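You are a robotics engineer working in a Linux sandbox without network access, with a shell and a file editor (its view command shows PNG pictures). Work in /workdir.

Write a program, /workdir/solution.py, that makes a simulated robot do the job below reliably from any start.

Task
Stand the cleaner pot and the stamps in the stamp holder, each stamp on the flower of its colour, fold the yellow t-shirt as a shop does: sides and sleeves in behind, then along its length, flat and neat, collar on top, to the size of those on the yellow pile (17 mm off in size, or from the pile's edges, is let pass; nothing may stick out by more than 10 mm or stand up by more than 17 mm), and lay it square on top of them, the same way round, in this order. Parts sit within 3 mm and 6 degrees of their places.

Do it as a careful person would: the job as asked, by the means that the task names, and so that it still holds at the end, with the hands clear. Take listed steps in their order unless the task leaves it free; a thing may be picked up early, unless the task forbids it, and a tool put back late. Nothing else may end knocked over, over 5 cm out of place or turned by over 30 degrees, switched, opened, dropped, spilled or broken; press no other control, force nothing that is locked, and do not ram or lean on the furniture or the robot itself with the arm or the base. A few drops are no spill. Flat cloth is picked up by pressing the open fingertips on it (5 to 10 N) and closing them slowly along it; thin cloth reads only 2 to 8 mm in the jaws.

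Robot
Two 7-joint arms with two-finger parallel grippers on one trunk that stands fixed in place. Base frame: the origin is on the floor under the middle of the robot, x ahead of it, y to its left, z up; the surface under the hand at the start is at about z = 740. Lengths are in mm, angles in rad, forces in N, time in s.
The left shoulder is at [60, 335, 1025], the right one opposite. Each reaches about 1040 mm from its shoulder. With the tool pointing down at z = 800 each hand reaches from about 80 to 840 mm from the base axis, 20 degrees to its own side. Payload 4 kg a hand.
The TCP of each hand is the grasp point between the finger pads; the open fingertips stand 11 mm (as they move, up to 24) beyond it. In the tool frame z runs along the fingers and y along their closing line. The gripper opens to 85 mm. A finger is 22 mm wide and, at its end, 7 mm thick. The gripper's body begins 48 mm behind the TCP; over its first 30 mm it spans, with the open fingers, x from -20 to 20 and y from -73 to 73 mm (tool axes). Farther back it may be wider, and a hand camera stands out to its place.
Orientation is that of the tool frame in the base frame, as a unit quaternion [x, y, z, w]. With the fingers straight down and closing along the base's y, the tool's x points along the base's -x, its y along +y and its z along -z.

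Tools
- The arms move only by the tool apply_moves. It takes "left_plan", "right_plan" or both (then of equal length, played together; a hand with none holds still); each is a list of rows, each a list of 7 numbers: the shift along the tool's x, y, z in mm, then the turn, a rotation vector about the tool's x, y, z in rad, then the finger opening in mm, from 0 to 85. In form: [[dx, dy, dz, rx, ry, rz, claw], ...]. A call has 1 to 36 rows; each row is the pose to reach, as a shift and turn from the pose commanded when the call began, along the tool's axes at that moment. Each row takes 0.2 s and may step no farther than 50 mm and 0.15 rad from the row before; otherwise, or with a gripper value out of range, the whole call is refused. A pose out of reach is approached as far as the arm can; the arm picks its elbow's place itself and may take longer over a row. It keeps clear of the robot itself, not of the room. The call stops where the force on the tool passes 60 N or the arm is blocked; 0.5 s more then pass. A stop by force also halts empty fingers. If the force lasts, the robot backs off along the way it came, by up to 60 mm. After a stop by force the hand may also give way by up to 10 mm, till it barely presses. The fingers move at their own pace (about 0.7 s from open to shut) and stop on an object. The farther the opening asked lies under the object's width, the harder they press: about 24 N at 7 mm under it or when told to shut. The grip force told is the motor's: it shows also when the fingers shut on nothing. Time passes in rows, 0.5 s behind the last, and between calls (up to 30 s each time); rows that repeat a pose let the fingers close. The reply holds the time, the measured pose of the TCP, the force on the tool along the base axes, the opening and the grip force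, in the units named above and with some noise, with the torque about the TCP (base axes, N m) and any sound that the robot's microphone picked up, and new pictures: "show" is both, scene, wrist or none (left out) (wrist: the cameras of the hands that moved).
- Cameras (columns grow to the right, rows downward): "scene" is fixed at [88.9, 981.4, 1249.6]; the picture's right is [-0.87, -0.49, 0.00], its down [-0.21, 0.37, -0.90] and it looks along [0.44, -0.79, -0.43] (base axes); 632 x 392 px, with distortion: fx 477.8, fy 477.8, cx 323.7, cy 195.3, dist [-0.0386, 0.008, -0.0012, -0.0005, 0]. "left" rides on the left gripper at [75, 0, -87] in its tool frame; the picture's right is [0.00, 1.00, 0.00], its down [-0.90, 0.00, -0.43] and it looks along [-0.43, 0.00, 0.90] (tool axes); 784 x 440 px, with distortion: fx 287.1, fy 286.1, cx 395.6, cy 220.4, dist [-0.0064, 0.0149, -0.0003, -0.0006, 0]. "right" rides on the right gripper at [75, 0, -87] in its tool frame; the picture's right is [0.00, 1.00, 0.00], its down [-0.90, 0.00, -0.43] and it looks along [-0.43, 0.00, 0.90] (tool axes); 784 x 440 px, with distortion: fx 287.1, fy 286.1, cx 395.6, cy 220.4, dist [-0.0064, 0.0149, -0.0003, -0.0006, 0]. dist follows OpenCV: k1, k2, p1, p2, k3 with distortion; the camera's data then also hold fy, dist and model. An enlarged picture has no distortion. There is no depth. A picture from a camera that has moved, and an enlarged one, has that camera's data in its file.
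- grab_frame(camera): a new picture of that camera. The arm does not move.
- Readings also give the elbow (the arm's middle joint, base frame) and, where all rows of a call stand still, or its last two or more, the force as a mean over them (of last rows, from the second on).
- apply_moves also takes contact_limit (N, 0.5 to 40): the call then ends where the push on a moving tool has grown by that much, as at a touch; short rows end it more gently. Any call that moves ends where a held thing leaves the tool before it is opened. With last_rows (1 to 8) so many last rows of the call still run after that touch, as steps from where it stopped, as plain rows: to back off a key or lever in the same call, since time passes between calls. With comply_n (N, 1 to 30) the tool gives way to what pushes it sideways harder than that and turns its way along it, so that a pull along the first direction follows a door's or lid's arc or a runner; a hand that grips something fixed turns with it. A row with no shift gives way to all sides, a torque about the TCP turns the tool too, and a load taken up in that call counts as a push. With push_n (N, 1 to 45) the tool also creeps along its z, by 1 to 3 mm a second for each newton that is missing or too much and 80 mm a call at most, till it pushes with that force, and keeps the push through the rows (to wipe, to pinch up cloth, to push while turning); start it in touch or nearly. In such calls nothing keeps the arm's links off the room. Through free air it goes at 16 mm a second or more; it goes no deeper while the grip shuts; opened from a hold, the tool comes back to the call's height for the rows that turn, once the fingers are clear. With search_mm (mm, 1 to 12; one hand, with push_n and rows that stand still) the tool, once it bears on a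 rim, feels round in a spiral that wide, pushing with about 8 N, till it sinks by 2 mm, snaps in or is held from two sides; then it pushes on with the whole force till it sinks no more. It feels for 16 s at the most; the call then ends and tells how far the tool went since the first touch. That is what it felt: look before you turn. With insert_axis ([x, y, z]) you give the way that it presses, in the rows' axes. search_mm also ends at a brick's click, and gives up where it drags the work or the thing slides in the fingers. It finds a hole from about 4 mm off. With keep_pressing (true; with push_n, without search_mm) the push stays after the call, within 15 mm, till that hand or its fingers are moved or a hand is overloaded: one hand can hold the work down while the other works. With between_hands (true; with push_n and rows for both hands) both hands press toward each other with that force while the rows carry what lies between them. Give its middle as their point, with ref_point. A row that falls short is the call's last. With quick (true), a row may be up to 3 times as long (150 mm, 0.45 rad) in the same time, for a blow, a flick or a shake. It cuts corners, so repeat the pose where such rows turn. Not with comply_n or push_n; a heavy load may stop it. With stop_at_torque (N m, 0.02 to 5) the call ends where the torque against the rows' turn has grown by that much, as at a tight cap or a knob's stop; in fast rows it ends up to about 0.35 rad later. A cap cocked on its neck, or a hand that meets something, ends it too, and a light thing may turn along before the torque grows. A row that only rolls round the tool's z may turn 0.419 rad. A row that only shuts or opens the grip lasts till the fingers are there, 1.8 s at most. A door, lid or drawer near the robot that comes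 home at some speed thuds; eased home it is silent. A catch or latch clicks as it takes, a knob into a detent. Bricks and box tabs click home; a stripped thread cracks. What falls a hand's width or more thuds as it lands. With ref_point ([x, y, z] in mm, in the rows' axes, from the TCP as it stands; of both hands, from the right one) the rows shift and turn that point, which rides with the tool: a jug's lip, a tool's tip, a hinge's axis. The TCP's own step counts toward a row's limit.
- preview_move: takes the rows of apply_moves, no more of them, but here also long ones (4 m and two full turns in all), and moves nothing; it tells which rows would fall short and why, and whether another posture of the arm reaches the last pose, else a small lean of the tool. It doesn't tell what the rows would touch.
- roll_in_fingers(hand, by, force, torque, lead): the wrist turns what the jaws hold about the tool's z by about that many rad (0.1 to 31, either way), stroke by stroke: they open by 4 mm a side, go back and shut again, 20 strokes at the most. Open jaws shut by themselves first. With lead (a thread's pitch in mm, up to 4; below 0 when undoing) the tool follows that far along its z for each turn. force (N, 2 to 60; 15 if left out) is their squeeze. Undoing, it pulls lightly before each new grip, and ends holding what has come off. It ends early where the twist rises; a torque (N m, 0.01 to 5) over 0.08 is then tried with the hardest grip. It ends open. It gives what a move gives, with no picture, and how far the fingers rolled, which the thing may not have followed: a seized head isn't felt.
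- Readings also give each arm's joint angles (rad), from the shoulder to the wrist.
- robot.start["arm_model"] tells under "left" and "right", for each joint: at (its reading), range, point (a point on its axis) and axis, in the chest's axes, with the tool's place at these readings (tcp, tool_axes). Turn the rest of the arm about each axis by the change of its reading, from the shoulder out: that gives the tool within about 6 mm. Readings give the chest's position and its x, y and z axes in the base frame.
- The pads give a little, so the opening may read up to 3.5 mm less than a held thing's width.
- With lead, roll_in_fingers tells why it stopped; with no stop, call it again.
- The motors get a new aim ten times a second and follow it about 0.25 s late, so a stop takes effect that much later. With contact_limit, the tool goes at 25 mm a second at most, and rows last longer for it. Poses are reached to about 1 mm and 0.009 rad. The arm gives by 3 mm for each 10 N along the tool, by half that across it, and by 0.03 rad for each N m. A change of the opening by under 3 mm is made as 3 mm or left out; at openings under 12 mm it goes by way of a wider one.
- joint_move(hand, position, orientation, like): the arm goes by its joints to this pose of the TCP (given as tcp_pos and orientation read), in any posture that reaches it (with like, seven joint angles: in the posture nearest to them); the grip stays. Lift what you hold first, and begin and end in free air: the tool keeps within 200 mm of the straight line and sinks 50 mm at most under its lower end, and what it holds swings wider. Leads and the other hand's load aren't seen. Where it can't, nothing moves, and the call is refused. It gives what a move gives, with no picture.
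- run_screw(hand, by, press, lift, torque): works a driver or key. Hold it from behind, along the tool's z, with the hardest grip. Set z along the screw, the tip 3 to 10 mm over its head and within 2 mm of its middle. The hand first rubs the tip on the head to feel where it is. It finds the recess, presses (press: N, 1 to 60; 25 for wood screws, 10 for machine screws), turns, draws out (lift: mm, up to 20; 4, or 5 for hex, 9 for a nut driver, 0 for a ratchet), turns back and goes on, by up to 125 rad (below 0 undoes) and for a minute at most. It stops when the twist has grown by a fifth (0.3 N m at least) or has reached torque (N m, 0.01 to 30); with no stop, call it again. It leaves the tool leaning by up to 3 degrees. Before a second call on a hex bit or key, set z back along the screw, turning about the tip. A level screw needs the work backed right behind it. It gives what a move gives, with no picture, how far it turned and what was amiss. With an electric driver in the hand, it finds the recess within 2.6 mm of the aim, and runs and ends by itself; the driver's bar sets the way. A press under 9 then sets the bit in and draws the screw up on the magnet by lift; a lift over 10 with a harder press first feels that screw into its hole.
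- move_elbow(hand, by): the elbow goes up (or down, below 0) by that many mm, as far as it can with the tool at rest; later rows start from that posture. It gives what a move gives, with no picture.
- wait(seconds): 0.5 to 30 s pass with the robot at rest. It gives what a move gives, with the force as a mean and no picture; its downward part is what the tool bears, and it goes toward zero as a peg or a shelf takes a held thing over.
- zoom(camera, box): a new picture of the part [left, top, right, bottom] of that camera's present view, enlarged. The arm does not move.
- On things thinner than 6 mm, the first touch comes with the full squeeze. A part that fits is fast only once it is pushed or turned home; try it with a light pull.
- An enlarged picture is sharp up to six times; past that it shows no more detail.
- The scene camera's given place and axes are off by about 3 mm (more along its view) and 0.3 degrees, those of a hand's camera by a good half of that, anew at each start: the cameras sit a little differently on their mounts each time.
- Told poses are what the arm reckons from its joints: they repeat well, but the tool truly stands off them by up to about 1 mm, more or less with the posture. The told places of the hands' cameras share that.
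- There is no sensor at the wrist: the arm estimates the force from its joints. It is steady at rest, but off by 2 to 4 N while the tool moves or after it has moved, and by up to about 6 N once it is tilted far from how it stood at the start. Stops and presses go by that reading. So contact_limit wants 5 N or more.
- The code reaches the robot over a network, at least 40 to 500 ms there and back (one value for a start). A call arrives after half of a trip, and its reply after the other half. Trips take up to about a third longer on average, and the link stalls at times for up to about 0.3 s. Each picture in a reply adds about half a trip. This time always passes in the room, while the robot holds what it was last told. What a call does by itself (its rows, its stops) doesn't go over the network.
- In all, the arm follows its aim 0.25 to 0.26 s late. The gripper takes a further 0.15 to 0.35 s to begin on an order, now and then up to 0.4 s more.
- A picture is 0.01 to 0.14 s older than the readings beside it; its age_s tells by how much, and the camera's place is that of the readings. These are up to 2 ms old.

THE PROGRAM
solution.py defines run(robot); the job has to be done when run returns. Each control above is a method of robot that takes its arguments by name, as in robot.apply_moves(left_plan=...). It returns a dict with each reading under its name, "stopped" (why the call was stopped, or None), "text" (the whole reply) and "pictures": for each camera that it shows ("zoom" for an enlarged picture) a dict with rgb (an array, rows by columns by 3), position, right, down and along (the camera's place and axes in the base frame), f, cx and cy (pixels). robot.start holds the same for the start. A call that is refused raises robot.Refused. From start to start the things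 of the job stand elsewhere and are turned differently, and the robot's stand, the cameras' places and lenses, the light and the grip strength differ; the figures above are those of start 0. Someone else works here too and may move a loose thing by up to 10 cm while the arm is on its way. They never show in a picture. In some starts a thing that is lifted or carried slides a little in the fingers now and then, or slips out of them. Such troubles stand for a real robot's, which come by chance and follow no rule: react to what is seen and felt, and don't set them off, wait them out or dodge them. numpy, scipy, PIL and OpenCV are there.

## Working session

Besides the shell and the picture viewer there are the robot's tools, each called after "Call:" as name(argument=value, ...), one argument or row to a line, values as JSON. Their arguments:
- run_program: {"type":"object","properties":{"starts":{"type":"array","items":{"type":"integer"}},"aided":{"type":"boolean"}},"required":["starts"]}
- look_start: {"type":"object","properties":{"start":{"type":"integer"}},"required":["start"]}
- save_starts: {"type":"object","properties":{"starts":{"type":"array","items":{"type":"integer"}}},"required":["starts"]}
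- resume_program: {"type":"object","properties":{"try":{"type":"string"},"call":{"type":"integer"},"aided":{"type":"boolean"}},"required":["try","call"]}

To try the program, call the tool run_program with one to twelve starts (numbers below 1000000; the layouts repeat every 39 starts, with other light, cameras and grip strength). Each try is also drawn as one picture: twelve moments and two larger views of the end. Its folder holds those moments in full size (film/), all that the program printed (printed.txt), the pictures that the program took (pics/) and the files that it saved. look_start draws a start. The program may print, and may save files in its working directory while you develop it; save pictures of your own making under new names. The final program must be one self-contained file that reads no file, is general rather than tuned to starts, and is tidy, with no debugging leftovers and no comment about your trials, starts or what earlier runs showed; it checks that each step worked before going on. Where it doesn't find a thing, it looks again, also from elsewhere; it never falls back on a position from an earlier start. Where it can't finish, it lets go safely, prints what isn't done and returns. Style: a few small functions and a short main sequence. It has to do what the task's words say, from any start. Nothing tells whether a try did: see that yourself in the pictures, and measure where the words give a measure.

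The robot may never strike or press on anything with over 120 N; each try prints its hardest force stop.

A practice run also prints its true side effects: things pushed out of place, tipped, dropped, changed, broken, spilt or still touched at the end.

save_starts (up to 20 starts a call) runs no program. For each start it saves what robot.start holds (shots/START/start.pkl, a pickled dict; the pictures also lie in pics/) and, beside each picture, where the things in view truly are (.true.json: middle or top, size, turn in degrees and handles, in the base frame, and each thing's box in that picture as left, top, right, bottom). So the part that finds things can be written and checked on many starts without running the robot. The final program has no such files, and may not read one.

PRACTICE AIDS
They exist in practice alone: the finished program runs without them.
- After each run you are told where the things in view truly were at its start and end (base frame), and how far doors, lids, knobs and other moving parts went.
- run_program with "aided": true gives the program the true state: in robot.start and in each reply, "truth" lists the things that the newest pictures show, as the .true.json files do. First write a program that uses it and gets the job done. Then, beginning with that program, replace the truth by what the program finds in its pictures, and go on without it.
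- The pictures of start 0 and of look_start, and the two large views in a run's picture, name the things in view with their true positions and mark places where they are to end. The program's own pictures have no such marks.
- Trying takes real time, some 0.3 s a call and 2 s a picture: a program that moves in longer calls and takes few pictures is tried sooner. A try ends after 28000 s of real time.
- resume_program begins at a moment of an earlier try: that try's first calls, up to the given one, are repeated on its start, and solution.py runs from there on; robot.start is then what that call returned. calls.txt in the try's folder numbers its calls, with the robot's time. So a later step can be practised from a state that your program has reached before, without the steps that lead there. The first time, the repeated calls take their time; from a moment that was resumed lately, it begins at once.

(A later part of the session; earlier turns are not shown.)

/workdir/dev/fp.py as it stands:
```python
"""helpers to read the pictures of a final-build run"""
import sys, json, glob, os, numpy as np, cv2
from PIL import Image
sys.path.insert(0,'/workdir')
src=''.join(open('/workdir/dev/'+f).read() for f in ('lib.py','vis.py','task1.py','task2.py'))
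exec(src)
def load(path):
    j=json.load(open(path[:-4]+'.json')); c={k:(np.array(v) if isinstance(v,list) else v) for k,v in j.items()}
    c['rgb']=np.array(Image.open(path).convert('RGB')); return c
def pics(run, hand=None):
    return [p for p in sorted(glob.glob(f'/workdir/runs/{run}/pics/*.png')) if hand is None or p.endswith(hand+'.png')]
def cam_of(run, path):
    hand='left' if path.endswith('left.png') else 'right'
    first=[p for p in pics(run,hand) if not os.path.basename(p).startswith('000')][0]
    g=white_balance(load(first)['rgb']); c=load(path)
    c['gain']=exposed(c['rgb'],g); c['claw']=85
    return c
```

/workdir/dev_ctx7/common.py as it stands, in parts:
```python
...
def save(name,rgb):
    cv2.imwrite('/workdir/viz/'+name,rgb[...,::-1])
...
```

View /workdir/viz/s.png

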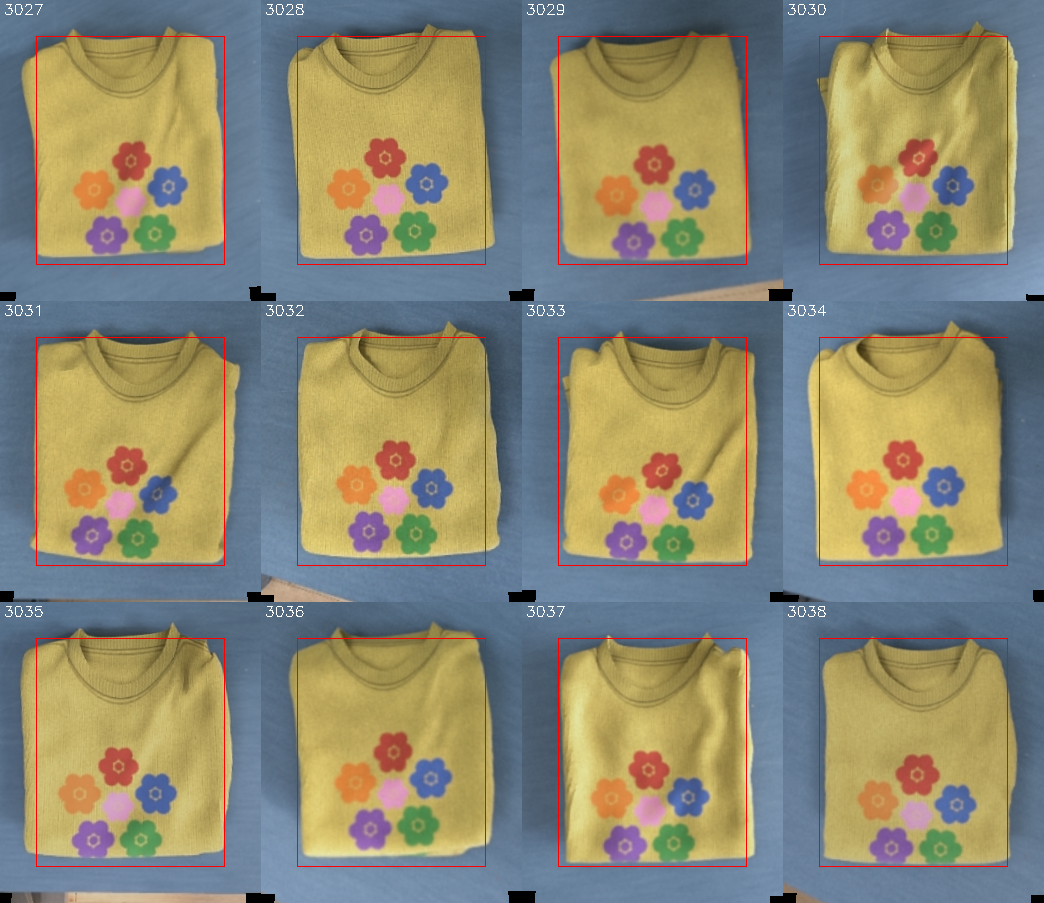

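Call:
run_program(
  starts=[3039,3040,3041,3042,3043,3044,3045,3046,3047,3048,3049,3050],
)

```text
start 3039: the program ran to its end; ended at 503 s after 244 calls; force stops 0; side effects: none; picture: runs/052_start3039/film.png
truly, at the start (base frame, mm): red fabric stamp middle [416.0, 332.0, 764.0], turned -47.0 degrees; blue fabric stamp middle [537.0, 160.0, 764.0], turned -86.0 degrees; green fabric stamp middle [416.0, 247.0, 764.0], turned -82.0 degrees; purple fabric stamp middle [603.0, 401.0, 764.0], turned 38.0 degrees; pink fabric stamp middle [478.0, 73.0, 764.0], turned -102.0 degrees; orange fabric stamp middle [461.0, 185.0, 764.0], turned -96.0 degrees; cleaner pot middle [879.0, -426.0, 769.0], turned -69.0 degrees; yellow t-shirt middle [626.0, -149.0, 742.0], its own corners (two of the hem, then the upper outer ends) [[371.0, -21.0, 742.0], [423.0, -350.0, 742.0], [779.0, -380.0, 743.0], [700.0, 118.0, 743.0]], the middle of its top edge [826.0, -117.0, 742.0], 100% lying open; stamp holder middle [671.0, 250.0, 751.0], turned -90.0 degrees
truly, at the end (base frame, mm): red fabric stamp middle [605.0, 309.0, 777.0], turned -90.0 degrees; blue fabric stamp middle [605.0, 250.0, 777.0], turned -90.0 degrees; green fabric stamp middle [606.0, 192.0, 777.0], turned -90.0 degrees; purple fabric stamp middle [672.0, 307.0, 777.0], turned 90.0 degrees; pink fabric stamp middle [671.0, 249.0, 777.0], turned -90.0 degrees; orange fabric stamp middle [671.0, 192.0, 777.0], turned -90.0 degrees; cleaner pot middle [733.0, 250.0, 782.0], turned 0.0 degrees; yellow t-shirt middle [599.0, -515.0, 792.0], its own corners (two of the hem, then the upper outer ends) [[681.0, -473.0, 787.0], [674.0, -546.0, 790.0], [603.0, -482.0, 796.0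], [650.0, -559.0, 795.0]], the middle of its top edge [719.0, -522.0, 775.0], 29% lying open; folded yellow t-shirt middle [598.0, -516.0, 771.0], turned -92.0 degrees; folded yellow t-shirt middle [597.0, -527.0, 750.0], turned -95.0 degrees
Done.

start 3040: the program ran to its end; ended at 466 s after 251 calls; force stops 0; side effects: none; picture: runs/052_start3040/film.png
truly, at the start (base frame, mm): red fabric stamp middle [567.0, 612.0, 764.0], turned -59.0 degrees; blue fabric stamp middle [664.0, 323.0, 764.0], turned 13.0 degrees; green fabric stamp middle [566.0, 370.0, 764.0], turned -42.0 degrees; purple fabric stamp middle [578.0, 530.0, 764.0], turned -88.0 degrees; pink fabric stamp middle [511.0, 304.0, 764.0], turned -92.0 degrees; orange fabric stamp middle [478.0, 408.0, 764.0], turned -127.0 degrees; cleaner pot middle [828.0, -214.0, 769.0], turned 90.0 degrees; yellow t-shirt middle [676.0, 51.0, 742.0], its own corners (two of the hem, then the upper outer ends) [[421.0, 179.0, 742.0], [473.0, -150.0, 742.0], [829.0, -180.0, 743.0], [750.0, 318.0, 743.0]], the middle of its top edge [876.0, 83.0, 742.0], 100% lying open; stamp holder middle [721.0, 450.0, 751.0], turned -90.0 degrees; folded yellow t-shirt middle [564.0, -310.0, 771.0], turned -92.0 degrees; folded yellow t-shirt middle [563.0, -321.0, 750.0], turned -95.0 degrees
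truly, at the end (base frame, mm): red fabric stamp middle [655.0, 509.0, 777.0], turned -90.0 degrees; blue fabric stamp middle [655.0, 451.0, 777.0], turned 90.0 degrees; green fabric stamp middle [656.0, 393.0, 777.0], turned -90.0 degrees; purple fabric stamp middle [721.0, 509.0, 777.0], turned -90.0 degrees; pink fabric stamp middle [721.0, 451.0, 777.0], turned -90.0 degrees; orange fabric stamp middle [721.0, 393.0, 777.0], turned -90.0 degrees; cleaner pot middle [783.0, 451.0, 782.0], turned 135.0 degrees; yellow t-shirt middle [562.0, -303.0, 792.0], its own corners (two of the hem, then the upper outer ends) [[655.0, -266.0, 789.0], [654.0, -350.0, 790.0], [578.0, -273.0, 787.0], [602.0, -344.0, 794.0]], the middle of its top edge [671.0, -305.0, 783.0], 29% lying open; folded yellow t-shirt middle [565.0, -310.0, 771.0], turned -92.0 degrees; folded yellow t-shirt middle [563.0, -321.0, 750.0], turned -95.0 degrees; stamp holder middle [721.0, 450.0, 751.0], turned -90.0 degrees
Done.

start 3041: the program ran to its end; ended at 559 s after 259 calls; force stops 0; side effects: none; picture: runs/052_start3041/film.png
truly, at the start (base frame, mm): red fabric stamp middle [372.0, 547.0, 764.0], turned -79.0 degrees; blue fabric stamp middle [378.0, 247.0, 764.0], turned -80.0 degrees; green fabric stamp middle [343.0, 460.0, 764.0], turned -78.0 degrees; purple fabric stamp middle [438.0, 598.0, 764.0], turned 98.0 degrees; pink fabric stamp middle [449.0, 356.0, 764.0], turned -47.0 degrees; orange fabric stamp middle [475.0, 518.0, 764.0], turned -124.0 degrees; cleaner pot middle [657.0, -293.0, 769.0], turned -144.0 degrees; yellow t-shirt middle [576.0, 51.0, 742.0], its own corners (two of the hem, then the upper outer ends) [[321.0, 179.0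, 742.0], [373.0, -150.0, 742.0], [729.0, -180.0, 743.0], [650.0, 318.0, 743.0]], the middle of its top edge [776.0, 83.0, 742.0], 100% lying open; stamp holder middle [621.0, 450.0, 751.0], turned -90.0 degrees
truly, at the end (base frame, mm): red fabric stamp middle [555.0, 507.0, 777.0], turned -90.0 degrees; blue fabric stamp middle [554.0, 448.0, 777.0], turned -90.0 degrees; green fabric stamp middle [555.0, 391.0, 777.0], turned -90.0 degrees; purple fabric stamp middle [622.0, 506.0, 777.0], turned 90.0 degrees; pink fabric stamp middle [622.0, 449.0, 777.0], turned -90.0 degrees; orange fabric stamp middle [620.0, 390.0, 777.0], turned -90.0 degrees; cleaner pot middle [683.0, 447.0, 782.0], turned -98.0 degrees; yellow t-shirt middle [479.0, -372.0, 792.0], its own corners (two of the hem, then the upper outer ends) [[560.0, -336.0, 789.0], [555.0, -405.0, 790.0], [495.0, -344.0, 792.0], [528.0, -410.0, 798.0]], the middle of its top edge [599.0, -378.0, 778.0], 29% lying open; folded yellow t-shirt middle [479.0, -368.0, 771.0], turned -92.0 degrees; folded yellow t-shirt middle [478.0, -378.0, 750.0], turned -95.0 degrees; stamp holder middle [620.0, 449.0, 751.0], turned -90.0 degrees
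Done.

start 3042: the program ran to its end; ended at 461 s after 251 calls; force stops 0; side effects: none; picture: runs/052_start3042/film.png
truly, at the start (base frame, mm): red fabric stamp middle [400.0, 540.0, 764.0], turned -64.0 degrees; blue fabric stamp middle [437.0, 249.0, 764.0], turned -86.0 degrees; green fabric stamp middle [364.0, 431.0, 764.0], turned -52.0 degrees; purple fabric stamp middle [446.0, 479.0, 764.0], turned -11.0 degrees; pink fabric stamp middle [440.0, 320.0, 764.0], turned -90.0 degrees; orange fabric stamp middle [479.0, 380.0, 764.0], turned -86.0 degrees; cleaner pot middle [707.0, -271.0, 769.0], turned 169.0 degrees; yellow t-shirt middle [576.0, 1.0, 742.0], its own corners (two of the hem, then the upper outer ends) [[321.0, 129.0, 742.0], [373.0, -200.0, 742.0], [729.0, -230.0, 743.0], [650.0, 268.0, 743.0]], the middle of its top edge [776.0, 33.0, 742.0], 100% lying open; stamp holder middle [621.0, 400.0, 751.0], turned -90.0 degrees; leaflet middle [866.0, 385.0, 873.0], turned -84.0 degrees
truly, at the end (base frame, mm): red fabric stamp middle [556.0, 458.0, 777.0], turned -90.0 degrees; blue fabric stamp middle [556.0, 400.0, 777.0], turned -91.0 degrees; green fabric stamp middle [555.0, 343.0, 777.0], turned -90.0 degrees; purple fabric stamp middle [622.0, 458.0, 777.0], turned -90.0 degrees; pink fabric stamp middle [621.0, 400.0, 777.0], turned -90.0 degrees; orange fabric stamp middle [621.0, 342.0, 777.0], turned -90.0 degrees; cleaner pot middle [683.0, 399.0, 782.0], turned -120.0 degrees; yellow t-shirt middle [493.0, -429.0, 792.0], its own corners (two of the hem, then the upper outer ends) [[549.0, -376.0, 789.0], [574.0, -432.0, 791.0], [509.0, -376.0, 790.0], [556.0, -459.0, 796.0]], the middle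 of its top edge [609.0, -399.0, 774.0], 30% lying open; folded yellow t-shirt middle [490.0, -424.0, 771.0], turned -72.0 degrees; folded yellow t-shirt middle [492.0, -428.0, 750.0], turned -74.0 degrees; stamp holder middle [621.0, 400.0, 751.0], turned -90.0 degrees
Done.

start 3043: the program ran to its end; ended at 495 s after 257 calls; force stops 0; side effects: none; picture: runs/052_start3043/film.png
truly, at the start (base frame, mm): red fabric stamp middle [552.0, 621.0, 764.0], turned -97.0 degrees; blue fabric stamp middle [535.0, 309.0, 764.0], turned -13.0 degrees; green fabric stamp middle [416.0, 479.0, 764.0], turned 108.0 degrees; purple fabric stamp middle [510.0, 553.0, 764.0], turned 53.0 degrees; pink fabric stamp middle [425.0, 325.0, 764.0], turned -80.0 degrees; orange fabric stamp middle [439.0, 386.0, 764.0], turned -85.0 degrees; cleaner pot middle [807.0, -294.0, 769.0], turned 95.0 degrees; yellow t-shirt middle [626.0, 51.0, 742.0], its own corners (two of the hem, then the upper outer ends) [[371.0, 179.0, 742.0], [423.0, -150.0, 742.0], [779.0, -181.0, 743.0], [700.0, 318.0, 743.0]], the middle of its top edge [826.0, 83.0, 742.0], 100% lying open; stamp holder middle [671.0, 450.0, 751.0], turned -90.0 degrees; folded yellow t-shirt middle [558.0, -306.0, 771.0], turned -108.0 degrees
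truly, at the end (base frame, mm): red fabric stamp middle [605.0, 508.0, 777.0], turned -90.0 degrees; blue fabric stamp middle [605.0, 451.0, 777.0], turned -90.0 degrees; green fabric stamp middle [605.0, 393.0, 777.0], turned 90.0 degrees; purple fabric stamp middle [672.0, 509.0, 777.0], turned 89.0 degrees; pink fabric stamp middle [672.0, 450.0, 777.0], turned -90.0 degrees; orange fabric stamp middle [671.0, 393.0, 777.0], turned -90.0 degrees; cleaner pot middle [733.0, 449.0, 782.0], turned 165.0 degrees; yellow t-shirt middle [555.0, -305.0, 792.0], its own corners (two of the hem, then the upper outer ends) [[639.0, -302.0, 789.0], [622.0, -361.0, 791.0], [587.0, -266.0, 791.0], [587.0, -358.0, 796.0]], the middle of its top edge [666.0, -344.0, 783.0], 29% lying open; folded yellow t-shirt middle [558.0, -306.0, 771.0], turned -108.0 degrees; stamp holder middle [671.0, 450.0, 751.0], turned -90.0 degrees; folded yellow t-shirt middle [553.0, -312.0, 750.0], turned -111.0 degrees
Done.

start 3044: the program ran to its end; ended at 557 s after 319 calls; force stops 0; side effects: none; picture: runs/052_start3044/film.png
truly, at the start (base frame, mm): red fabric stamp middle [399.0, 452.0, 764.0], turned -70.0 degrees; blue fabric stamp middle [368.0, 104.0, 764.0], turned -48.0 degrees; green fabric stamp middle [411.0, 216.0, 764.0], turned -56.0 degrees; purple fabric stamp middle [299.0, 316.0, 764.0], turned -177.0 degrees; pink fabric stamp middle [299.0, 139.0, 764.0], turned -81.0 degrees; orange fabric stamp middle [419.0, 373.0, 764.0], turned -49.0 degrees; cleaner pot middle [698.0, -400.0, 769.0], turned -105.0 degrees; yellow t-shirt middle [526.0, -99.0, 742.0], its own corners (two of the hem, then the upper outer ends) [[271.0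, 29.0, 742.0], [323.0, -300.0, 742.0], [679.0, -330.0, 743.0], [600.0, 168.0, 743.0]], the middle of its top edge [726.0, -67.0, 742.0], 100% lying open; stamp holder middle [571.0, 300.0, 751.0], turned -90.0 degrees; leaflet middle [791.0, 310.0, 873.0], turned -92.0 degrees; folded yellow t-shirt middle [499.0, -511.0, 771.0], turned -75.0 degrees; folded yellow t-shirt middle [501.0, -513.0, 750.0], turned -78.0 degrees
truly, at the end (base frame, mm): red fabric stamp middle [506.0, 358.0, 777.0], turned -90.0 degrees; blue fabric stamp middle [506.0, 300.0, 777.0], turned -90.0 degrees; green fabric stamp middle [506.0, 242.0, 777.0], turned -90.0 degrees; purple fabric stamp middle [572.0, 358.0, 777.0], turned -89.0 degrees; pink fabric stamp middle [572.0, 301.0, 777.0], turned -90.0 degrees; orange fabric stamp middle [572.0, 242.0, 777.0], turned -90.0 degrees; cleaner pot middle [633.0, 300.0, 782.0], turned -24.0 degrees; yellow t-shirt middle [497.0, -515.0, 792.0], its own corners (two of the hem, then the upper outer ends) [[578.0, -452.0, 788.0], [578.0, -514.0, 793.0], [520.0, -485.0, 787.0], [544.0, -543.0, 800.0]], the middle of its top edge [610.0, -489.0, 783.0], 29% lying open; folded yellow t-shirt middle [499.0, -511.0, 771.0], turned -75.0 degrees; folded yellow t-shirt middle [501.0, -513.0, 750.0], turned -78.0 degrees; stamp holder middle [571.0, 300.0, 751.0], turned -90.0 degrees
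Done.

start 3045: the program ran to its end; ended at 550 s after 300 calls; force stops 0; side effects: none; picture: runs/052_start3045/film.png
truly, at the start (base frame, mm): red fabric stamp middle [386.0, 388.0, 764.0], turned -47.0 degrees; blue fabric stamp middle [375.0, 150.0, 764.0], turned -99.0 degrees; green fabric stamp middle [383.0, 327.0, 764.0], turned -172.0 degrees; purple fabric stamp middle [469.0, 428.0, 764.0], turned -92.0 degrees; pink fabric stamp middle [495.0, 108.0, 764.0], turned -91.0 degrees; orange fabric stamp middle [398.0, 213.0, 764.0], turned -67.0 degrees; cleaner pot middle [784.0, -455.0, 769.0], turned -42.0 degrees; yellow t-shirt middle [576.0, -99.0, 742.0], its own corners (two of the hem, then the upper outer ends) [[321.0, 29.0, 742.0], [373.0, -300.0, 742.0], [729.0, -330.0, 743.0], [650.0, 168.0, 743.0]], the middle of its top edge [776.0, -67.0, 742.0], 100% lying open; stamp holder middle [621.0, 300.0, 751.0], turned -90.0 degrees
truly, at the end (base frame, mm): red fabric stamp middle [554.0, 357.0, 777.0], turned -90.0 degrees; blue fabric stamp middle [554.0, 299.0, 777.0], turned -90.0 degrees; green fabric stamp middle [554.0, 241.0, 777.0], turned 90.0 degrees; purple fabric stamp middle [621.0, 358.0, 777.0], turned -90.0 degrees; pink fabric stamp middle [620.0, 300.0, 777.0], turned -90.0 degrees; orange fabric stamp middle [621.0, 241.0, 777.0], turned -90.0 degrees; cleaner pot middle [682.0, 299.0, 782.0], turned 61.0 degrees; yellow t-shirt middle [496.0, -543.0, 792.0], its own corners (two of the hem, then the upper outer ends) [[554.0, -473.0, 788.0], [579.0, -543.0, 791.0], [504.0, -488.0, 790.0], [560.0, -559.0, 800.0]], the middle of its top edge [611.0, -511.0, 777.0], 29% lying open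; folded yellow t-shirt middle [495.0, -541.0, 771.0], turned -67.0 degrees; folded yellow t-shirt middle [497.0, -550.0, 750.0], turned -69.0 degrees; stamp holder middle [620.0, 300.0, 751.0], turned -90.0 degrees
Done.

start 3046: the program ran to its end; ended at 459 s after 251 calls; force stops 0; side effects: none; picture: runs/052_start3046/film.png
truly, at the start (base frame, mm): red fabric stamp middle [401.0, 403.0, 764.0], turned -86.0 degrees; blue fabric stamp middle [425.0, 159.0, 764.0], turned -100.0 degrees; green fabric stamp middle [417.0, 335.0, 764.0], turned -52.0 degrees; purple fabric stamp middle [488.0, 391.0, 764.0], turned -159.0 degrees; pink fabric stamp middle [427.0, 251.0, 764.0], turned 51.0 degrees; orange fabric stamp middle [535.0, 279.0, 764.0], turned -125.0 degrees; cleaner pot middle [792.0, -491.0, 769.0], turned -177.0 degrees; yellow t-shirt middle [626.0, -99.0, 742.0], its own corners (two of the hem, then the upper outer ends) [[371.0, 29.0, 742.0], [423.0, -300.0, 742.0], [779.0, -331.0, 743.0], [700.0, 168.0, 743.0]], the middle of its top edge [826.0, -67.0, 742.0], 100% lying open; stamp holder middle [671.0, 300.0, 751.0], turned -90.0 degrees
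truly, at the end (base frame, mm): red fabric stamp middle [605.0, 359.0, 777.0], turned -90.0 degrees; blue fabric stamp middle [604.0, 300.0, 777.0], turned -90.0 degrees; green fabric stamp middle [605.0, 242.0, 777.0], turned -90.0 degrees; purple fabric stamp middle [670.0, 358.0, 777.0], turned -90.0 degrees; pink fabric stamp middle [670.0, 300.0, 777.0], turned 90.0 degrees; orange fabric stamp middle [670.0, 242.0, 777.0], turned -90.0 degrees; cleaner pot middle [732.0, 300.0, 782.0], turned -92.0 degrees; yellow t-shirt middle [573.0, -460.0, 792.0], its own corners (two of the hem, then the upper outer ends) [[663.0, -426.0, 790.0], [653.0, -497.0, 792.0], [565.0, -438.0, 793.0], [625.0, -500.0, 799.0]], the middle of its top edge [693.0, -462.0, 781.0], 29% lying open; folded yellow t-shirt middle [576.0, -456.0, 771.0], turned -90.0 degrees; folded yellow t-shirt middle [574.0, -465.0, 750.0], turned -93.0 degrees
Done.

start 3047: the program ran to its end; ended at 507 s after 240 calls; force stops 0; side effects: none; picture: runs/052_start3047/film.png
truly, at the start (base frame, mm): red fabric stamp middle [333.0, 562.0, 764.0], turned -87.0 degrees; blue fabric stamp middle [400.0, 339.0, 764.0], turned -100.0 degrees; green fabric stamp middle [307.0, 460.0, 764.0], turned -136.0 degrees; purple fabric stamp middle [502.0, 587.0, 764.0], turned -67.0 degrees; pink fabric stamp middle [317.0, 256.0, 764.0], turned -105.0 degrees; orange fabric stamp middle [371.0, 403.0, 764.0], turned -89.0 degrees; cleaner pot middle [621.0, -222.0, 769.0], turned -86.0 degrees; yellow t-shirt middle [526.0, 51.0, 742.0], its own corners (two of the hem, then the upper outer ends) [[271.0, 179.0, 742.0], [323.0, -150.0, 742.0], [679.0, -180.0, 743.0], [600.0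, 318.0, 743.0]], the middle of its top edge [726.0, 83.0, 742.0], 100% lying open; stamp holder middle [571.0, 450.0, 751.0], turned -90.0 degrees; leaflet middle [824.0, 478.0, 873.0], turned -98.0 degrees; folded yellow t-shirt middle [414.0, -280.0, 771.0], turned -85.0 degrees; folded yellow t-shirt middle [416.0, -285.0, 750.0], turned -88.0 degrees
truly, at the end (base frame, mm): red fabric stamp middle [505.0, 508.0, 777.0], turned -90.0 degrees; blue fabric stamp middle [507.0, 450.0, 777.0], turned -90.0 degrees; green fabric stamp middle [506.0, 393.0, 777.0], turned -90.0 degrees; purple fabric stamp middle [572.0, 507.0, 777.0], turned -90.0 degrees; pink fabric stamp middle [572.0, 451.0, 777.0], turned -90.0 degrees; orange fabric stamp middle [572.0, 393.0, 777.0], turned -90.0 degrees; cleaner pot middle [634.0, 451.0, 782.0], turned -42.0 degrees; yellow t-shirt middle [408.0, -281.0, 793.0], its own corners (two of the hem, then the upper outer ends) [[493.0, -241.0, 786.0], [497.0, -301.0, 789.0], [424.0, -252.0, 791.0], [461.0, -317.0, 795.0]], the middle of its top edge [520.0, -272.0, 783.0], 28% lying open; stamp holder middle [571.0, 450.0, 751.0], turned -90.0 degrees; folded yellow t-shirt middle [414.0, -280.0, 771.0], turned -85.0 degrees; folded yellow t-shirt middle [416.0, -285.0, 750.0], turned -88.0 degrees
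Done.

start 3048: the program ran to its end; ended at 530 s after 283 calls; force stops 0; side effects: none; picture: runs/052_start3048/film.png
truly, at the start (base frame, mm): red fabric stamp middle [352.0, 396.0, 764.0], turned -97.0 degrees; blue fabric stamp middle [451.0, 151.0, 764.0], turned -98.0 degrees; green fabric stamp middle [356.0, 333.0, 764.0], turned -43.0 degrees; purple fabric stamp middle [451.0, 404.0, 764.0], turned -104.0 degrees; pink fabric stamp middle [384.0, 230.0, 764.0], turned -79.0 degrees; orange fabric stamp middle [446.0, 334.0, 764.0], turned -118.0 degrees; cleaner pot middle [739.0, -493.0, 769.0], turned -120.0 degrees; yellow t-shirt middle [576.0, -99.0, 742.0], its own corners (two of the hem, then the upper outer ends) [[321.0, 29.0, 742.0], [373.0, -300.0, 742.0], [729.0, -330.0, 743.0], [650.0, 168.0, 743.0]], the middle of its top edge [776.0, -67.0, 742.0], 100% lying open; stamp holder middle [621.0, 300.0, 751.0], turned -90.0 degrees
truly, at the end (base frame, mm): red fabric stamp middle [555.0, 357.0, 777.0], turned -90.0 degrees; blue fabric stamp middle [555.0, 300.0, 777.0], turned -90.0 degrees; green fabric stamp middle [555.0, 242.0, 777.0], turned -90.0 degrees; purple fabric stamp middle [621.0, 358.0, 777.0], turned -90.0 degrees; pink fabric stamp middle [621.0, 300.0, 777.0], turned -90.0 degrees; orange fabric stamp middle [622.0, 242.0, 777.0], turned -90.0 degrees; cleaner pot middle [683.0, 300.0, 782.0], turned -17.0 degrees; yellow t-shirt middle [512.0, -524.0, 793.0], its own corners (two of the hem, then the upper outer ends) [[574.0, -466.0, 788.0], [587.0, -528.0, 790.0], [528.0, -469.0, 789.0], [575.0, -553.0, 796.0]], the middle of its top edge [633.0, -508.0, 777.0], 29% lying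 open; folded yellow t-shirt middle [512.0, -522.0, 771.0], turned -76.0 degrees; folded yellow t-shirt middle [514.0, -524.0, 750.0], turned -78.0 degrees; stamp holder middle [621.0, 300.0, 751.0], turned -90.0 degrees
Done.

start 3049: the program ran to its end; ended at 631 s after 367 calls; force stops 0; side effects: none; picture: runs/052_start3049/film.png
truly, at the start (base frame, mm): red fabric stamp middle [336.0, 517.0, 764.0], turned -72.0 degrees; blue fabric stamp middle [438.0, 221.0, 764.0], turned -109.0 degrees; green fabric stamp middle [393.0, 336.0, 764.0], turned 149.0 degrees; purple fabric stamp middle [343.0, 450.0, 764.0], turned -69.0 degrees; pink fabric stamp middle [311.0, 360.0, 764.0], turned -115.0 degrees; orange fabric stamp middle [436.0, 451.0, 764.0], turned -160.0 degrees; cleaner pot middle [744.0, -298.0, 769.0], turned -146.0 degrees; yellow t-shirt middle [526.0, 1.0, 742.0], its own corners (two of the hem, then the upper outer ends) [[271.0, 129.0, 742.0], [323.0, -200.0, 742.0], [679.0, -230.0, 743.0], [600.0, 268.0, 743.0]], the middle of its top edge [726.0, 33.0, 742.0], 100% lying open; stamp holder middle [571.0, 400.0, 751.0], turned -90.0 degrees; leaflet middle [878.0, 448.0, 873.0], turned -91.0 degrees
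truly, at the end (base frame, mm): red fabric stamp middle [504.0, 459.0, 777.0], turned -90.0 degrees; blue fabric stamp middle [504.0, 401.0, 777.0], turned -90.0 degrees; green fabric stamp middle [504.0, 343.0, 777.0], turned 90.0 degrees; purple fabric stamp middle [571.0, 459.0, 777.0], turned -90.0 degrees; pink fabric stamp middle [571.0, 400.0, 777.0], turned -90.0 degrees; orange fabric stamp middle [570.0, 343.0, 777.0], turned -90.0 degrees; cleaner pot middle [631.0, 400.0, 782.0], turned -61.0 degrees; yellow t-shirt middle [490.0, -395.0, 792.0], its own corners (two of the hem, then the upper outer ends) [[546.0, -332.0, 788.0], [569.0, -403.0, 791.0], [496.0, -348.0, 790.0], [555.0, -412.0, 798.0]], the middle of its top edge [609.0, -365.0, 779.0], 29% lying open; folded yellow t-shirt middle [490.0, -391.0, 771.0], turned -71.0 degrees; folded yellow t-shirt middle [492.0, -396.0, 750.0], turned -74.0 degrees; stamp holder middle [569.0, 400.0, 751.0], turned -90.0 degrees
Done.

start 3050: the program ran to its end; ended at 489 s after 251 calls; force stops 0; side effects: none; picture: runs/052_start3050/film.png
truly, at the start (base frame, mm): red fabric stamp middle [444.0, 577.0, 764.0], turned -95.0 degrees; blue fabric stamp middle [391.0, 245.0, 764.0], turned -133.0 degrees; green fabric stamp middle [346.0, 413.0, 764.0], turned -51.0 degrees; purple fabric stamp middle [433.0, 495.0, 764.0], turned -89.0 degrees; pink fabric stamp middle [393.0, 314.0, 764.0], turned -69.0 degrees; orange fabric stamp middle [326.0, 301.0, 764.0], turned -8.0 degrees; cleaner pot middle [791.0, -247.0, 769.0], turned -76.0 degrees; yellow t-shirt middle [526.0, 1.0, 742.0], its own corners (two of the hem, then the upper outer ends) [[271.0, 129.0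, 742.0], [323.0, -200.0, 742.0], [679.0, -230.0, 743.0], [600.0, 268.0, 743.0]], the middle of its top edge [726.0, 33.0, 742.0], 100% lying open; stamp holder middle [571.0, 400.0, 751.0], turned -90.0 degrees; folded yellow t-shirt middle [415.0, -313.0, 771.0], turned -89.0 degrees; folded yellow t-shirt middle [414.0, -321.0, 750.0], turned -92.0 degrees
truly, at the end (base frame, mm): red fabric stamp middle [506.0, 458.0, 777.0], turned -90.0 degrees; blue fabric stamp middle [506.0, 401.0, 777.0], turned -90.0 degrees; green fabric stamp middle [505.0, 342.0, 777.0], turned -90.0 degrees; purple fabric stamp middle [572.0, 459.0, 777.0], turned -90.0 degrees; pink fabric stamp middle [571.0, 400.0, 777.0], turned -90.0 degrees; orange fabric stamp middle [572.0, 343.0, 777.0], turned -90.0 degrees; cleaner pot middle [633.0, 400.0, 782.0], turned 9.0 degrees; yellow t-shirt middle [406.0, -311.0, 792.0], its own corners (two of the hem, then the upper outer ends) [[504.0, -265.0, 788.0], [502.0, -344.0, 791.0], [417.0, -293.0, 786.0], [435.0, -366.0, 795.0]], the middle of its top edge [516.0, -310.0, 783.0], 29% lying open; folded yellow t-shirt middle [415.0, -313.0, 771.0], turned -89.0 degrees; stamp holder middle [571.0, 400.0, 751.0], turned -90.0 degrees; folded yellow t-shirt middle [414.0, -321.0, 750.0], turned -92.0 degrees
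Done.
```

```bash
cd /workdir && python3 dev/fin.py 052 | cut -c1-200
```

```text
052_start3039 [ 597. -513.] -2 edges [14.  6.  1. -2.] print 0.82 [-46.  -3.] 0
052_start3040 [ 569. -307.] -2 edges [10. -2. -0. 10.] print 0.75 [-60.   6.] 0
052_start3041 [ 479. -364.] -2 edges [ 13.   2. -10.  -3.] print 0.84 [-48.  -5.] 0
052_start3042 [ 491. -419.] 18 edges [11.  4. -6. -9.] print 0.81 [-44.  -7.] -4
052_start3043 [ 558. -302.] -18 edges [11.  1.  0. -3.] print 0.82 [-50.  -5.] 0
052_start3044 [ 497. -510.] 16 edges [13. -1. -6. -6.] print 0.71 [-58.  -4.] 0
052_start3045 [ 495. -538.] 24 edges [13.  2.  2. -7.] print 0.77 [-48.  -4.] 0
052_start3046 [ 576. -453.] 0 edges [10.  3. -9. -3.] print 0.76 [-56.   3.] 0
052_start3047 [ 414. -279.] 4 edges [ 7. -4. -5.  4.] print 0.76 [-61.   3.] 0
052_start3048 [ 511. -518.] 14 edges [14.  6.  0. -5.] print 0.82 [-47.  -5.] 0
052_start3049 [ 490. -387.] 20 edges [10.  4. -3. -6.] print 0.8 [-44.  -6.] 0
052_start3050 [ 417. -312.] 2 edges [10. -8. -3.  4.] print 0.73 [-66.   9.] 0
```

View /workdir/viz/s.png

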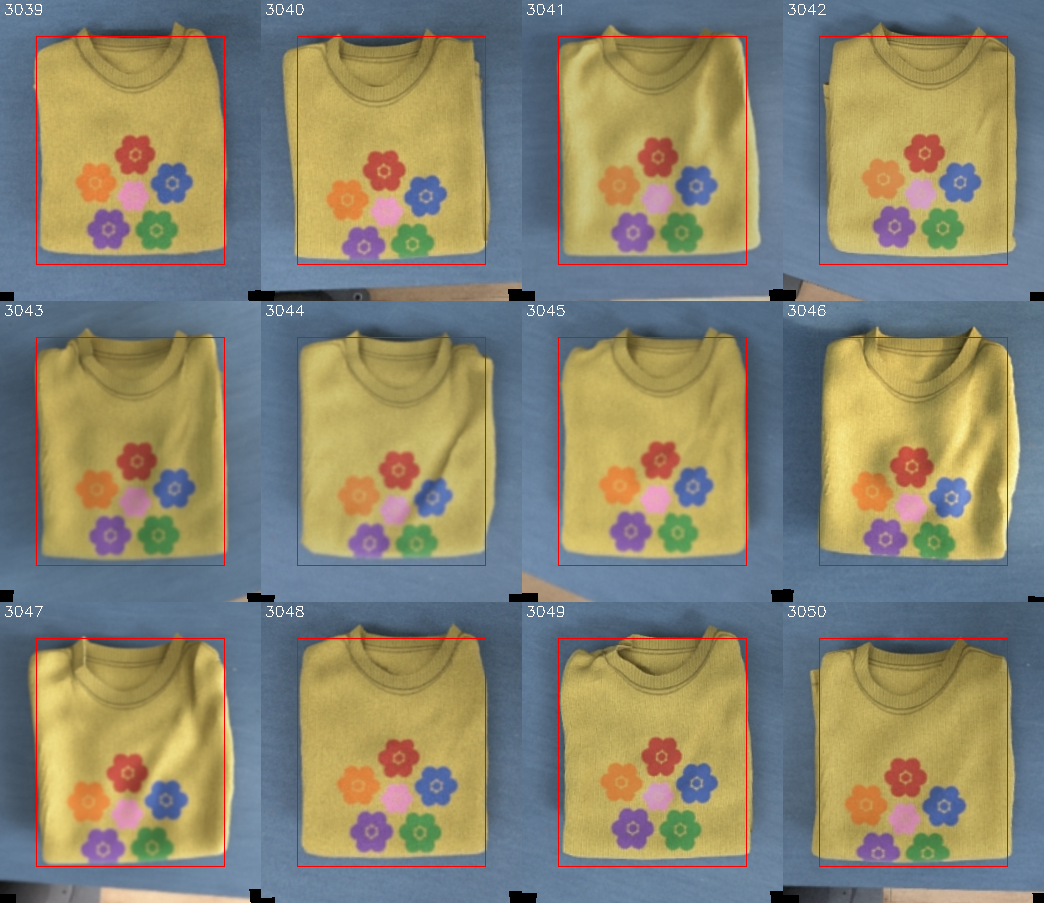

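```bash
cd /workdir && head -3 runs/052_start3049/calls.txt | cut -c1-250; for d in runs/051_* runs/052_*; do echo "$d $(wc -l < $d/calls.txt) $(grep -ci 'left the\|slip\|thud' $d/calls.txt) $(cat $d/printed.txt | tr '\n' ' ' | cut -c1-60)"; done; ls runs/052_start3049 runs/052_start3049/pics | head -14; cat dev/fs.py
```

```text
1 8.6 s joint_move
2 9.4 s apply_moves
3 15.9 s joint_move
runs/051_start3027 253 0 Done. 
runs/051_start3028 251 0 Done. 
runs/051_start3029 308 0 Done. 
runs/051_start3030 246 0 Done. 
runs/051_start3031 269 0 Done. 
runs/051_start3032 283 0 Done. 
runs/051_start3033 257 0 Done. 
runs/051_start3034 251 0 Done. 
runs/051_start3035 269 0 Done. 
runs/051_start3036 263 0 Done. 
runs/051_start3037 254 0 Done. 
runs/051_start3038 276 0 Done. 
runs/052_start3039 244 0 Done. 
runs/052_start3040 251 0 Done. 
runs/052_start3041 259 0 Done. 
runs/052_start3042 251 0 Done. 
runs/052_start3043 257 0 Done. 
runs/052_start3044 319 0 Done. 
runs/052_start3045 300 0 Done. 
runs/052_start3046 251 0 Done. 
runs/052_start3047 240 0 Done. 
runs/052_start3048 283 0 Done. 
runs/052_start3049 367 0 Done. 
runs/052_start3050 251 0 Done. 
runs/052_start3049:
calls.txt
film
film.png
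pics
printed.txt
solution.py

runs/052_start3049/pics:
000_left.json
000_left.png
000_right.json
000_right.png
000_scene.json
"""fs.py RUN_START name.. : sheet of a final-build run's pictures (upper part)"""
import sys,glob,numpy as np,cv2
from PIL import Image
run=sys.argv[1].replace('_','_start'); ims=[]
names=sys.argv[2:]
if names[0].startswith('last'): names=[p.split('/')[-1][:3] for p in sorted(glob.glob(f'/workdir/runs/{run}/pics/*.png'))[-int(names[0][4:]):]]
for n in names:
    p=glob.glob(f'/workdir/runs/{run}/pics/{n}_*.png')[0]; im=np.array(Image.open(p).convert('RGB'))
    im=cv2.resize(im[:330,150:650] if 'zoom' not in p else im,(500,330)); cv2.putText(im,p.split('/')[-1],(3,14),0,.5,(255,0,0),1); ims.append(im)
n=3; ims+=[ims[0]*0]*(-len(ims)%n)
Image.fromarray(np.vstack([np.hstack(ims[i:i+n]) for i in range(0,len(ims),n)])).save('/workdir/viz/s.png')
```

```bash
cd /workdir && cat > dev/cs.py <<'EOF'
"""cs.py RUN_START from to : small contact sheet"""
import sys,glob,numpy as np,cv2
from PIL import Image
run=sys.argv[1].replace('_','_start'); a,b=map(int,sys.argv[2:4]); ims=[]
for p in sorted(glob.glob(f'/workdir/runs/{run}/pics/*.png')):
    n=int(p.split('/')[-1][:3])
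    if not a<=n<=b: continue
    im=np.array(Image.open(p).convert('RGB'))
    im=cv2.resize(im[:400,130:660] if 'zoom' not in p else im,(150,112),interpolation=cv2.INTER_AREA); cv2.putText(im,p.split('/')[-1][:5],(3,12),0,.42,(255,0,0),1); ims.append(im)
n=10; ims+=[ims[0]*0]*(-len(ims)%n)
Image.fromarray(np.vstack([np.hstack(ims[i:i+n]) for i in range(0,len(ims),n)])).save(f'/workdir/viz/{sys.argv[4] if sys.argv[4:] else "s"}.png')
EOF
for d in runs/051_* runs/052_*; do echo -n "${d: -4}:$(ls $d/pics/*.png | wc -l) "; done; python3 dev/cs.py 052_3049 1 300 s; python3 dev/cs.py 052_3044 1 255 s2; cat dev/task1.py | sed -n 95,282p
```

```text
3027:66 3028:66 3029:75 3030:65 3031:68 3032:71 3033:66 3034:66 3035:66 3036:72 3037:66 3038:70 3039:65 3040:66 3041:68 3042:66 3043:66 3044:76 3045:76 3046:66 3047:61 3048:71 3049:86 3050:66             rough = self.rig.search(["left"], spot_holder, "stamp holder")
            self.place = Place(rough.origin, angle + wrap(rough.angle - angle, 90))
            if cam := self.look(12):
                return cam
        raise Undone("the stamp holder cannot be made out")

    def refit(self, cam, reach=6):
        share, place = fit_outline(cam, HOLDER, self.place, reach)
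        if share > 0.25:
            self.place = place
        return share > 0.25

    def pocket(self, thing):
        return self.place.moved(*self.pockets[thing], POCKET_FLOOR)

    def lacks(self):
        cam = self.look() or self.find(self.place.angle)
        return [thing for thing in self.pockets if not thing.stands_at(cam, self.pocket(thing))]


def carried(p, source, target):
    """The pose that a hand comes to as what it holds goes from one place to another."""
    turn = Place((0, 0, 0), target.angle - source.angle)
    return pose(target(*source.local(p[:3]), p[2] - source.origin[2]), p[5] + turn.angle, p[6], turn(*p[3:5]))


def held_place(rig, hand, thing, place, p):
    """Where the thing is now, which was at a place when the hand had the pose p."""
    now = rig.at(hand)
    near = Place(now[:3] + (turn_of(now) * turn_of(p).inv()).apply(place.origin - p[:3]), place.angle + now[5] - p[5])
    share, fitted = fit_outline(rig.look(hand, near(z=15), 40), thing.solid, near, 4)
    return fitted if share > 0.15 else near


def lift(rig, hand, thing):
    """Shuts the fingers on a thing and lifts it. Gives the pose of the grip, or None, with the fingers open, if it is not held."""
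    opening = rig.claw[hand]
    rig.go({hand: [raised(rig.at(hand), claw=0)] * 2})
    gripped = rig.at(hand)
    if thing.is_held(rig, hand) and rig.go({hand: raised(gripped, LIFT)}) and thing.is_held(rig, hand):
        return gripped
    rig.go({hand: [raised(rig.at(hand), claw=opening)] * 2})
    return None


def pick(rig, hand, thing, targets):
    """Lifts a standing thing. Gives the place where it hangs and the target that suits the grip, or None if it was not there."""
    arm, above = rig.arms[hand], thing.top - thing.waist + 20
    yaw = 180 + (thing.turns(arm, thing.place)[0].angle if thing.is_pot else 0)
    rig.travel(**{hand: arm.eased(pose(thing.place(z=thing.top + 55), yaw, 85))})
    place = thing.fit(rig.look(hand, thing.place(z=25), 60), thing.place, rough=True)
    if place is None:
        return None
    _, lean, source, target = thing.plan(arm, thing.turns(arm, place), targets)
    rig.go({hand: [raised(thing.grip(source, lean), z) for z in (LIFT, above + 4)]})
    place = thing.fit(rig.look(hand, source(z=25), 50), source)
    if place is None:
        return None
    place = Place(place.origin, source.angle if thing.is_pot else place.angle)
    grip = thing.grip(place, lean)
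    if not rig.go({hand: [raised(grip, above), grip]}, contact_limit=12) or (gripped := lift(rig, hand, thing)) is None:
        return None
    held = held_place(rig, hand, thing, place, gripped)
    return Place(held.origin, place.angle if thing.is_pot else held.angle), target


def lower(rig, hand, p, above):
    """Lowers a hand gently till what it holds touches. Gives how far above the pose that was."""
    rig.go({hand: [raised(rig.at(hand), 5), raised(p, above), raised(p, above)]})
    rig.go({hand: raised(p, above)})
    rig.go({hand: raised(p, -3)}, step=1.5, contact_limit=6)
    return rig.at(hand)[2] - p[2]


def seat(rig, thing, p):
    """Lowers a thing into its pocket; as long as it stops at the height of the rim, tries a little to each side."""
    for shift in (0, (-1.2, 0, 0), (0, -1.2, 0), (0, 1.2, 0), (1.2, 0, 0)):
        above = lower(rig, "left", moved(p, shift), 14)
        if not 5.5 < above < 11:
            break
    return above < 2 and thing.is_held(rig, "left")


def release(rig, hand, thing):
    p = raised(rig.at(hand), claw=thing.width + (20 if thing.is_pot else 12))
    rig.go({hand: [p, p, raised(p, 45), rig.arms[hand].eased(raised(p, LIFT))]})


def set_down(rig, hand, thing, p):
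    """Puts a thing on the table with the hand in the pose p. False if it was lost on the way."""
    rig.travel(**{hand: raised(p, LIFT, 0)})
    held = thing.is_held(rig, hand)
    if held:
        lower(rig, hand, raised(p, claw=0), 12)
    release(rig, hand, thing)
    return held


def bring_nearer(rig, thing, holder):
    """The right hand puts a thing on a patch that the left one reaches too. Gives that place, or None."""
    shoulders, first = [a.shoulder for a in rig.arms.values()], (holder.place(-170)[0], 40, 540)
    patch = rig.search(["right"], lambda cam: spot_shared_patch(cam, shoulders, holder.place), "room for the " + thing.label, first)
    picked = pick(rig, "right", thing, thing.turns(rig.arms["right"], patch))
    return patch if picked and set_down(rig, "right", thing, carried(rig.at("right"), *picked)) else None


def insert(rig, thing, holder):
    """The left hand takes a thing to its pocket; if it does not sink in there, it is put back. False if it was not found standing."""
    picked = pick(rig, "left", thing, [holder.pocket(thing)])
    if picked is None:
        return False
    held, lifted = picked[0], rig.at("left")
    rig.travel(left=raised(carried(lifted, held, holder.pocket(thing)), LIFT - POCKET_FLOOR))
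    ready = thing.is_held(rig, "left") and holder.refit(rig.look("left"))
    thing.sank_in = ready and seat(rig, thing, carried(lifted, held, holder.pocket(thing)))
    if thing.sank_in:
        release(rig, "left", thing)
    elif not set_down(rig, "left", thing, raised(lifted, -LIFT)):
        thing.place = None
    return True


def reach_round(rig, hand, p):
    """Lowers the open fingers round a thing. False if they land on something."""
    rig.travel(**{hand: raised(p, LIFT)})
    rig.go({hand: raised(p, 45)})
    rig.go({hand: p}, contact_limit=10)
    return rig.at(hand)[2] < p[2] + 8


def drag(rig, hand, p, by, force):
    """Slides what lies under the fingertips along the table."""
    rig.travel(**{hand: raised(p, 20)})
    rig.go({hand: [p] * 9 + [moved(p, by)]}, step=14, push_n=force)
    rig.go({hand: raised(rig.at(hand), 60)})


def rescue_moves(arm, thing, waist, lying, room):
    """Pairs of a grip and a set-down: one takes a fallen thing to the room; if it lies, one more turns it upright by 90 degrees."""
    turns, depth, height = np.arange(-180, 181, 20), thing.width / 4, thing.width / 2 if lying else thing.waist
    start = arm.easiest(arm.eased(thing.grip(Place(waist(), wrap(waist.angle, 180) + a), 0, 0, depth)) for a in (0, -180, 180))
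    ways = [(carried(start, waist, room.moved(z=height, turn=waist.angle + a)),
             thing.grip(room.moved(turn=wrap(waist.angle + a)), -30, height, depth)) for a in turns]
    end, again = min(ways, key=lambda way: max(arm.strain(raised(p, LIFT)) for p in way))
    upright = min((thing.grip(room.moved(turn=a), 60, depth=depth) for a in turns), key=lambda p: arm.strain(raised(p, LIFT)))
    return [(start, end), (again, upright)] if lying else [(start, end)]


def rescue(rig, hand, thing, holder):
    """Stands a fallen thing on a roomy patch of table, or first draws it clear if it is hemmed in. Gives its place, or None."""
    arm, waist = rig.arms[hand], thing.place
    for distance in (320, 220):
        cam = rig.view(hand, waist(), distance)
        fallen = thing.spot_fallen(cam, holder, waist)
        if fallen is None:
            return None
        waist, lying = fallen
    room = rig.search([hand], lambda cam: spot_room(cam, arm.shoulder), "room for the " + thing.label, (560, 540, 520))
    for i, (source, target) in enumerate(rescue_moves(arm, thing, waist, lying, room)):
        if not reach_round(rig, hand, source) and lying and i == 0:
            on_top = arm.eased(pose(waist(z=thing.width / 2 + 2), 180, 0))
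            drag(rig, hand, on_top, spot_clearing(cam, waist)() - on_table(waist)(), 9)
            return on_table(waist)
        if lift(rig, hand, thing) is None or not set_down(rig, hand, thing, target):
            return None
    return room


def advance(rig, thing, holder):
    """Takes a thing one step toward its pocket. Gives its new place on the table, if that is known."""
    if thing.place is None:
        hands, first = HANDS[::-1] if thing.is_pot else HANDS, (holder.place(thing.ahead)[0], 335, 540)
        thing.place = on_table(rig.search(hands, lambda cam: thing.spot(cam, holder.place), thing.label, first, next(thing.searches)))
    away = {hand: np.linalg.norm((thing.place.origin - arm.shoulder)[:2]) for hand, arm in rig.arms.items()}
    thing.sank_in = False
    if away["left"] > 870:
        return bring_nearer(rig, thing, holder) or rescue(rig, "right", thing, holder.place)
    return thing.place if insert(rig, thing, holder) else rescue(rig, min(away, key=away.get), thing, holder.place)


def fill_holder(rig, holder):
    tries = Counter()
    while lacking := holder.lacks():
        thing = lacking[0]
        tries[thing] += 1
        if tries[thing] > 14:
            raise Undone(f"the {thing.label} cannot be put in its pocket")
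        thing.place = advance(rig, thing, holder)
```

View /workdir/viz/s.png

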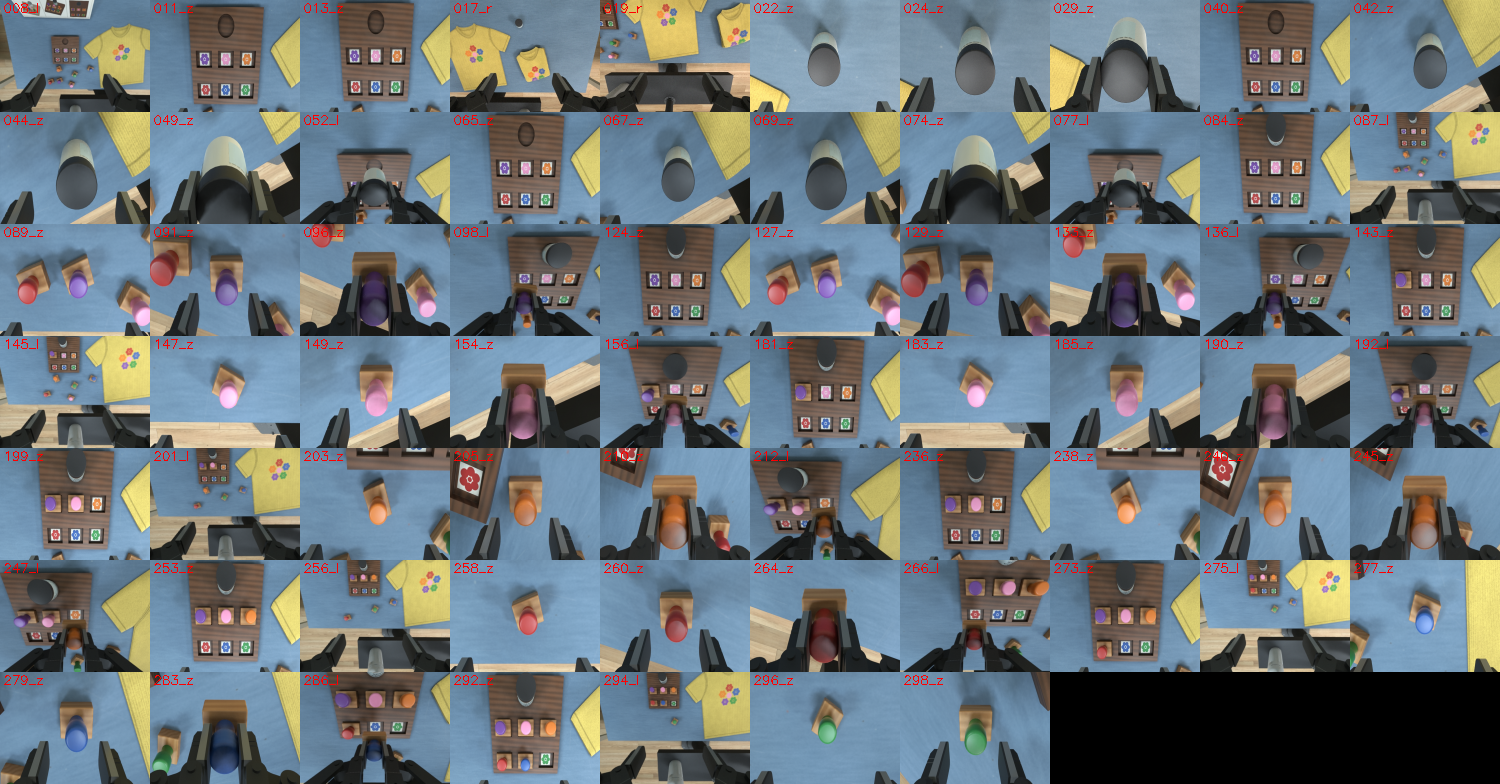

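```bash
cd /workdir && cat > dev/cs2.py <<'EOF'
"""cs2.py name RUN_START.. : contact sheets of the holder phase, four rows a try"""
import sys,glob,numpy as np,cv2
from PIL import Image
rows=[]
for r in sys.argv[2:]:
    run=r.replace('_','_start'); ims=[]
    for p in sorted(glob.glob(f'/workdir/runs/{run}/pics/*.png'))[6:-12]:
        im=np.array(Image.open(p).convert('RGB'))
        im=cv2.resize(im[:400,130:660] if 'zoom' not in p else im,(100,75),interpolation=cv2.INTER_AREA); cv2.putText(im,(r[-4:]+' ' if not ims else '')+p.split('/')[-1][:3],(2,10),0,.36,(255,0,0),1); ims.append(im)
    n=15; ims+=[ims[0]*0]*(-len(ims)%n)
    rows+=[np.hstack(ims[i:i+n]) for i in range(0,len(ims),n)]+[np.full((5,1500,3),255,np.uint8)]
Image.fromarray(np.vstack(rows)).save(f'/workdir/viz/{sys.argv[1]}.png')
EOF
python3 dev/cs2.py s 052_3044 052_3045 052_3048; python3 dev/cs2.py s2 051_3029 051_3032 051_3036; python3 dev/cs2.py s3 051_3038 051_3031 052_3041
```

```text
(no output)
```

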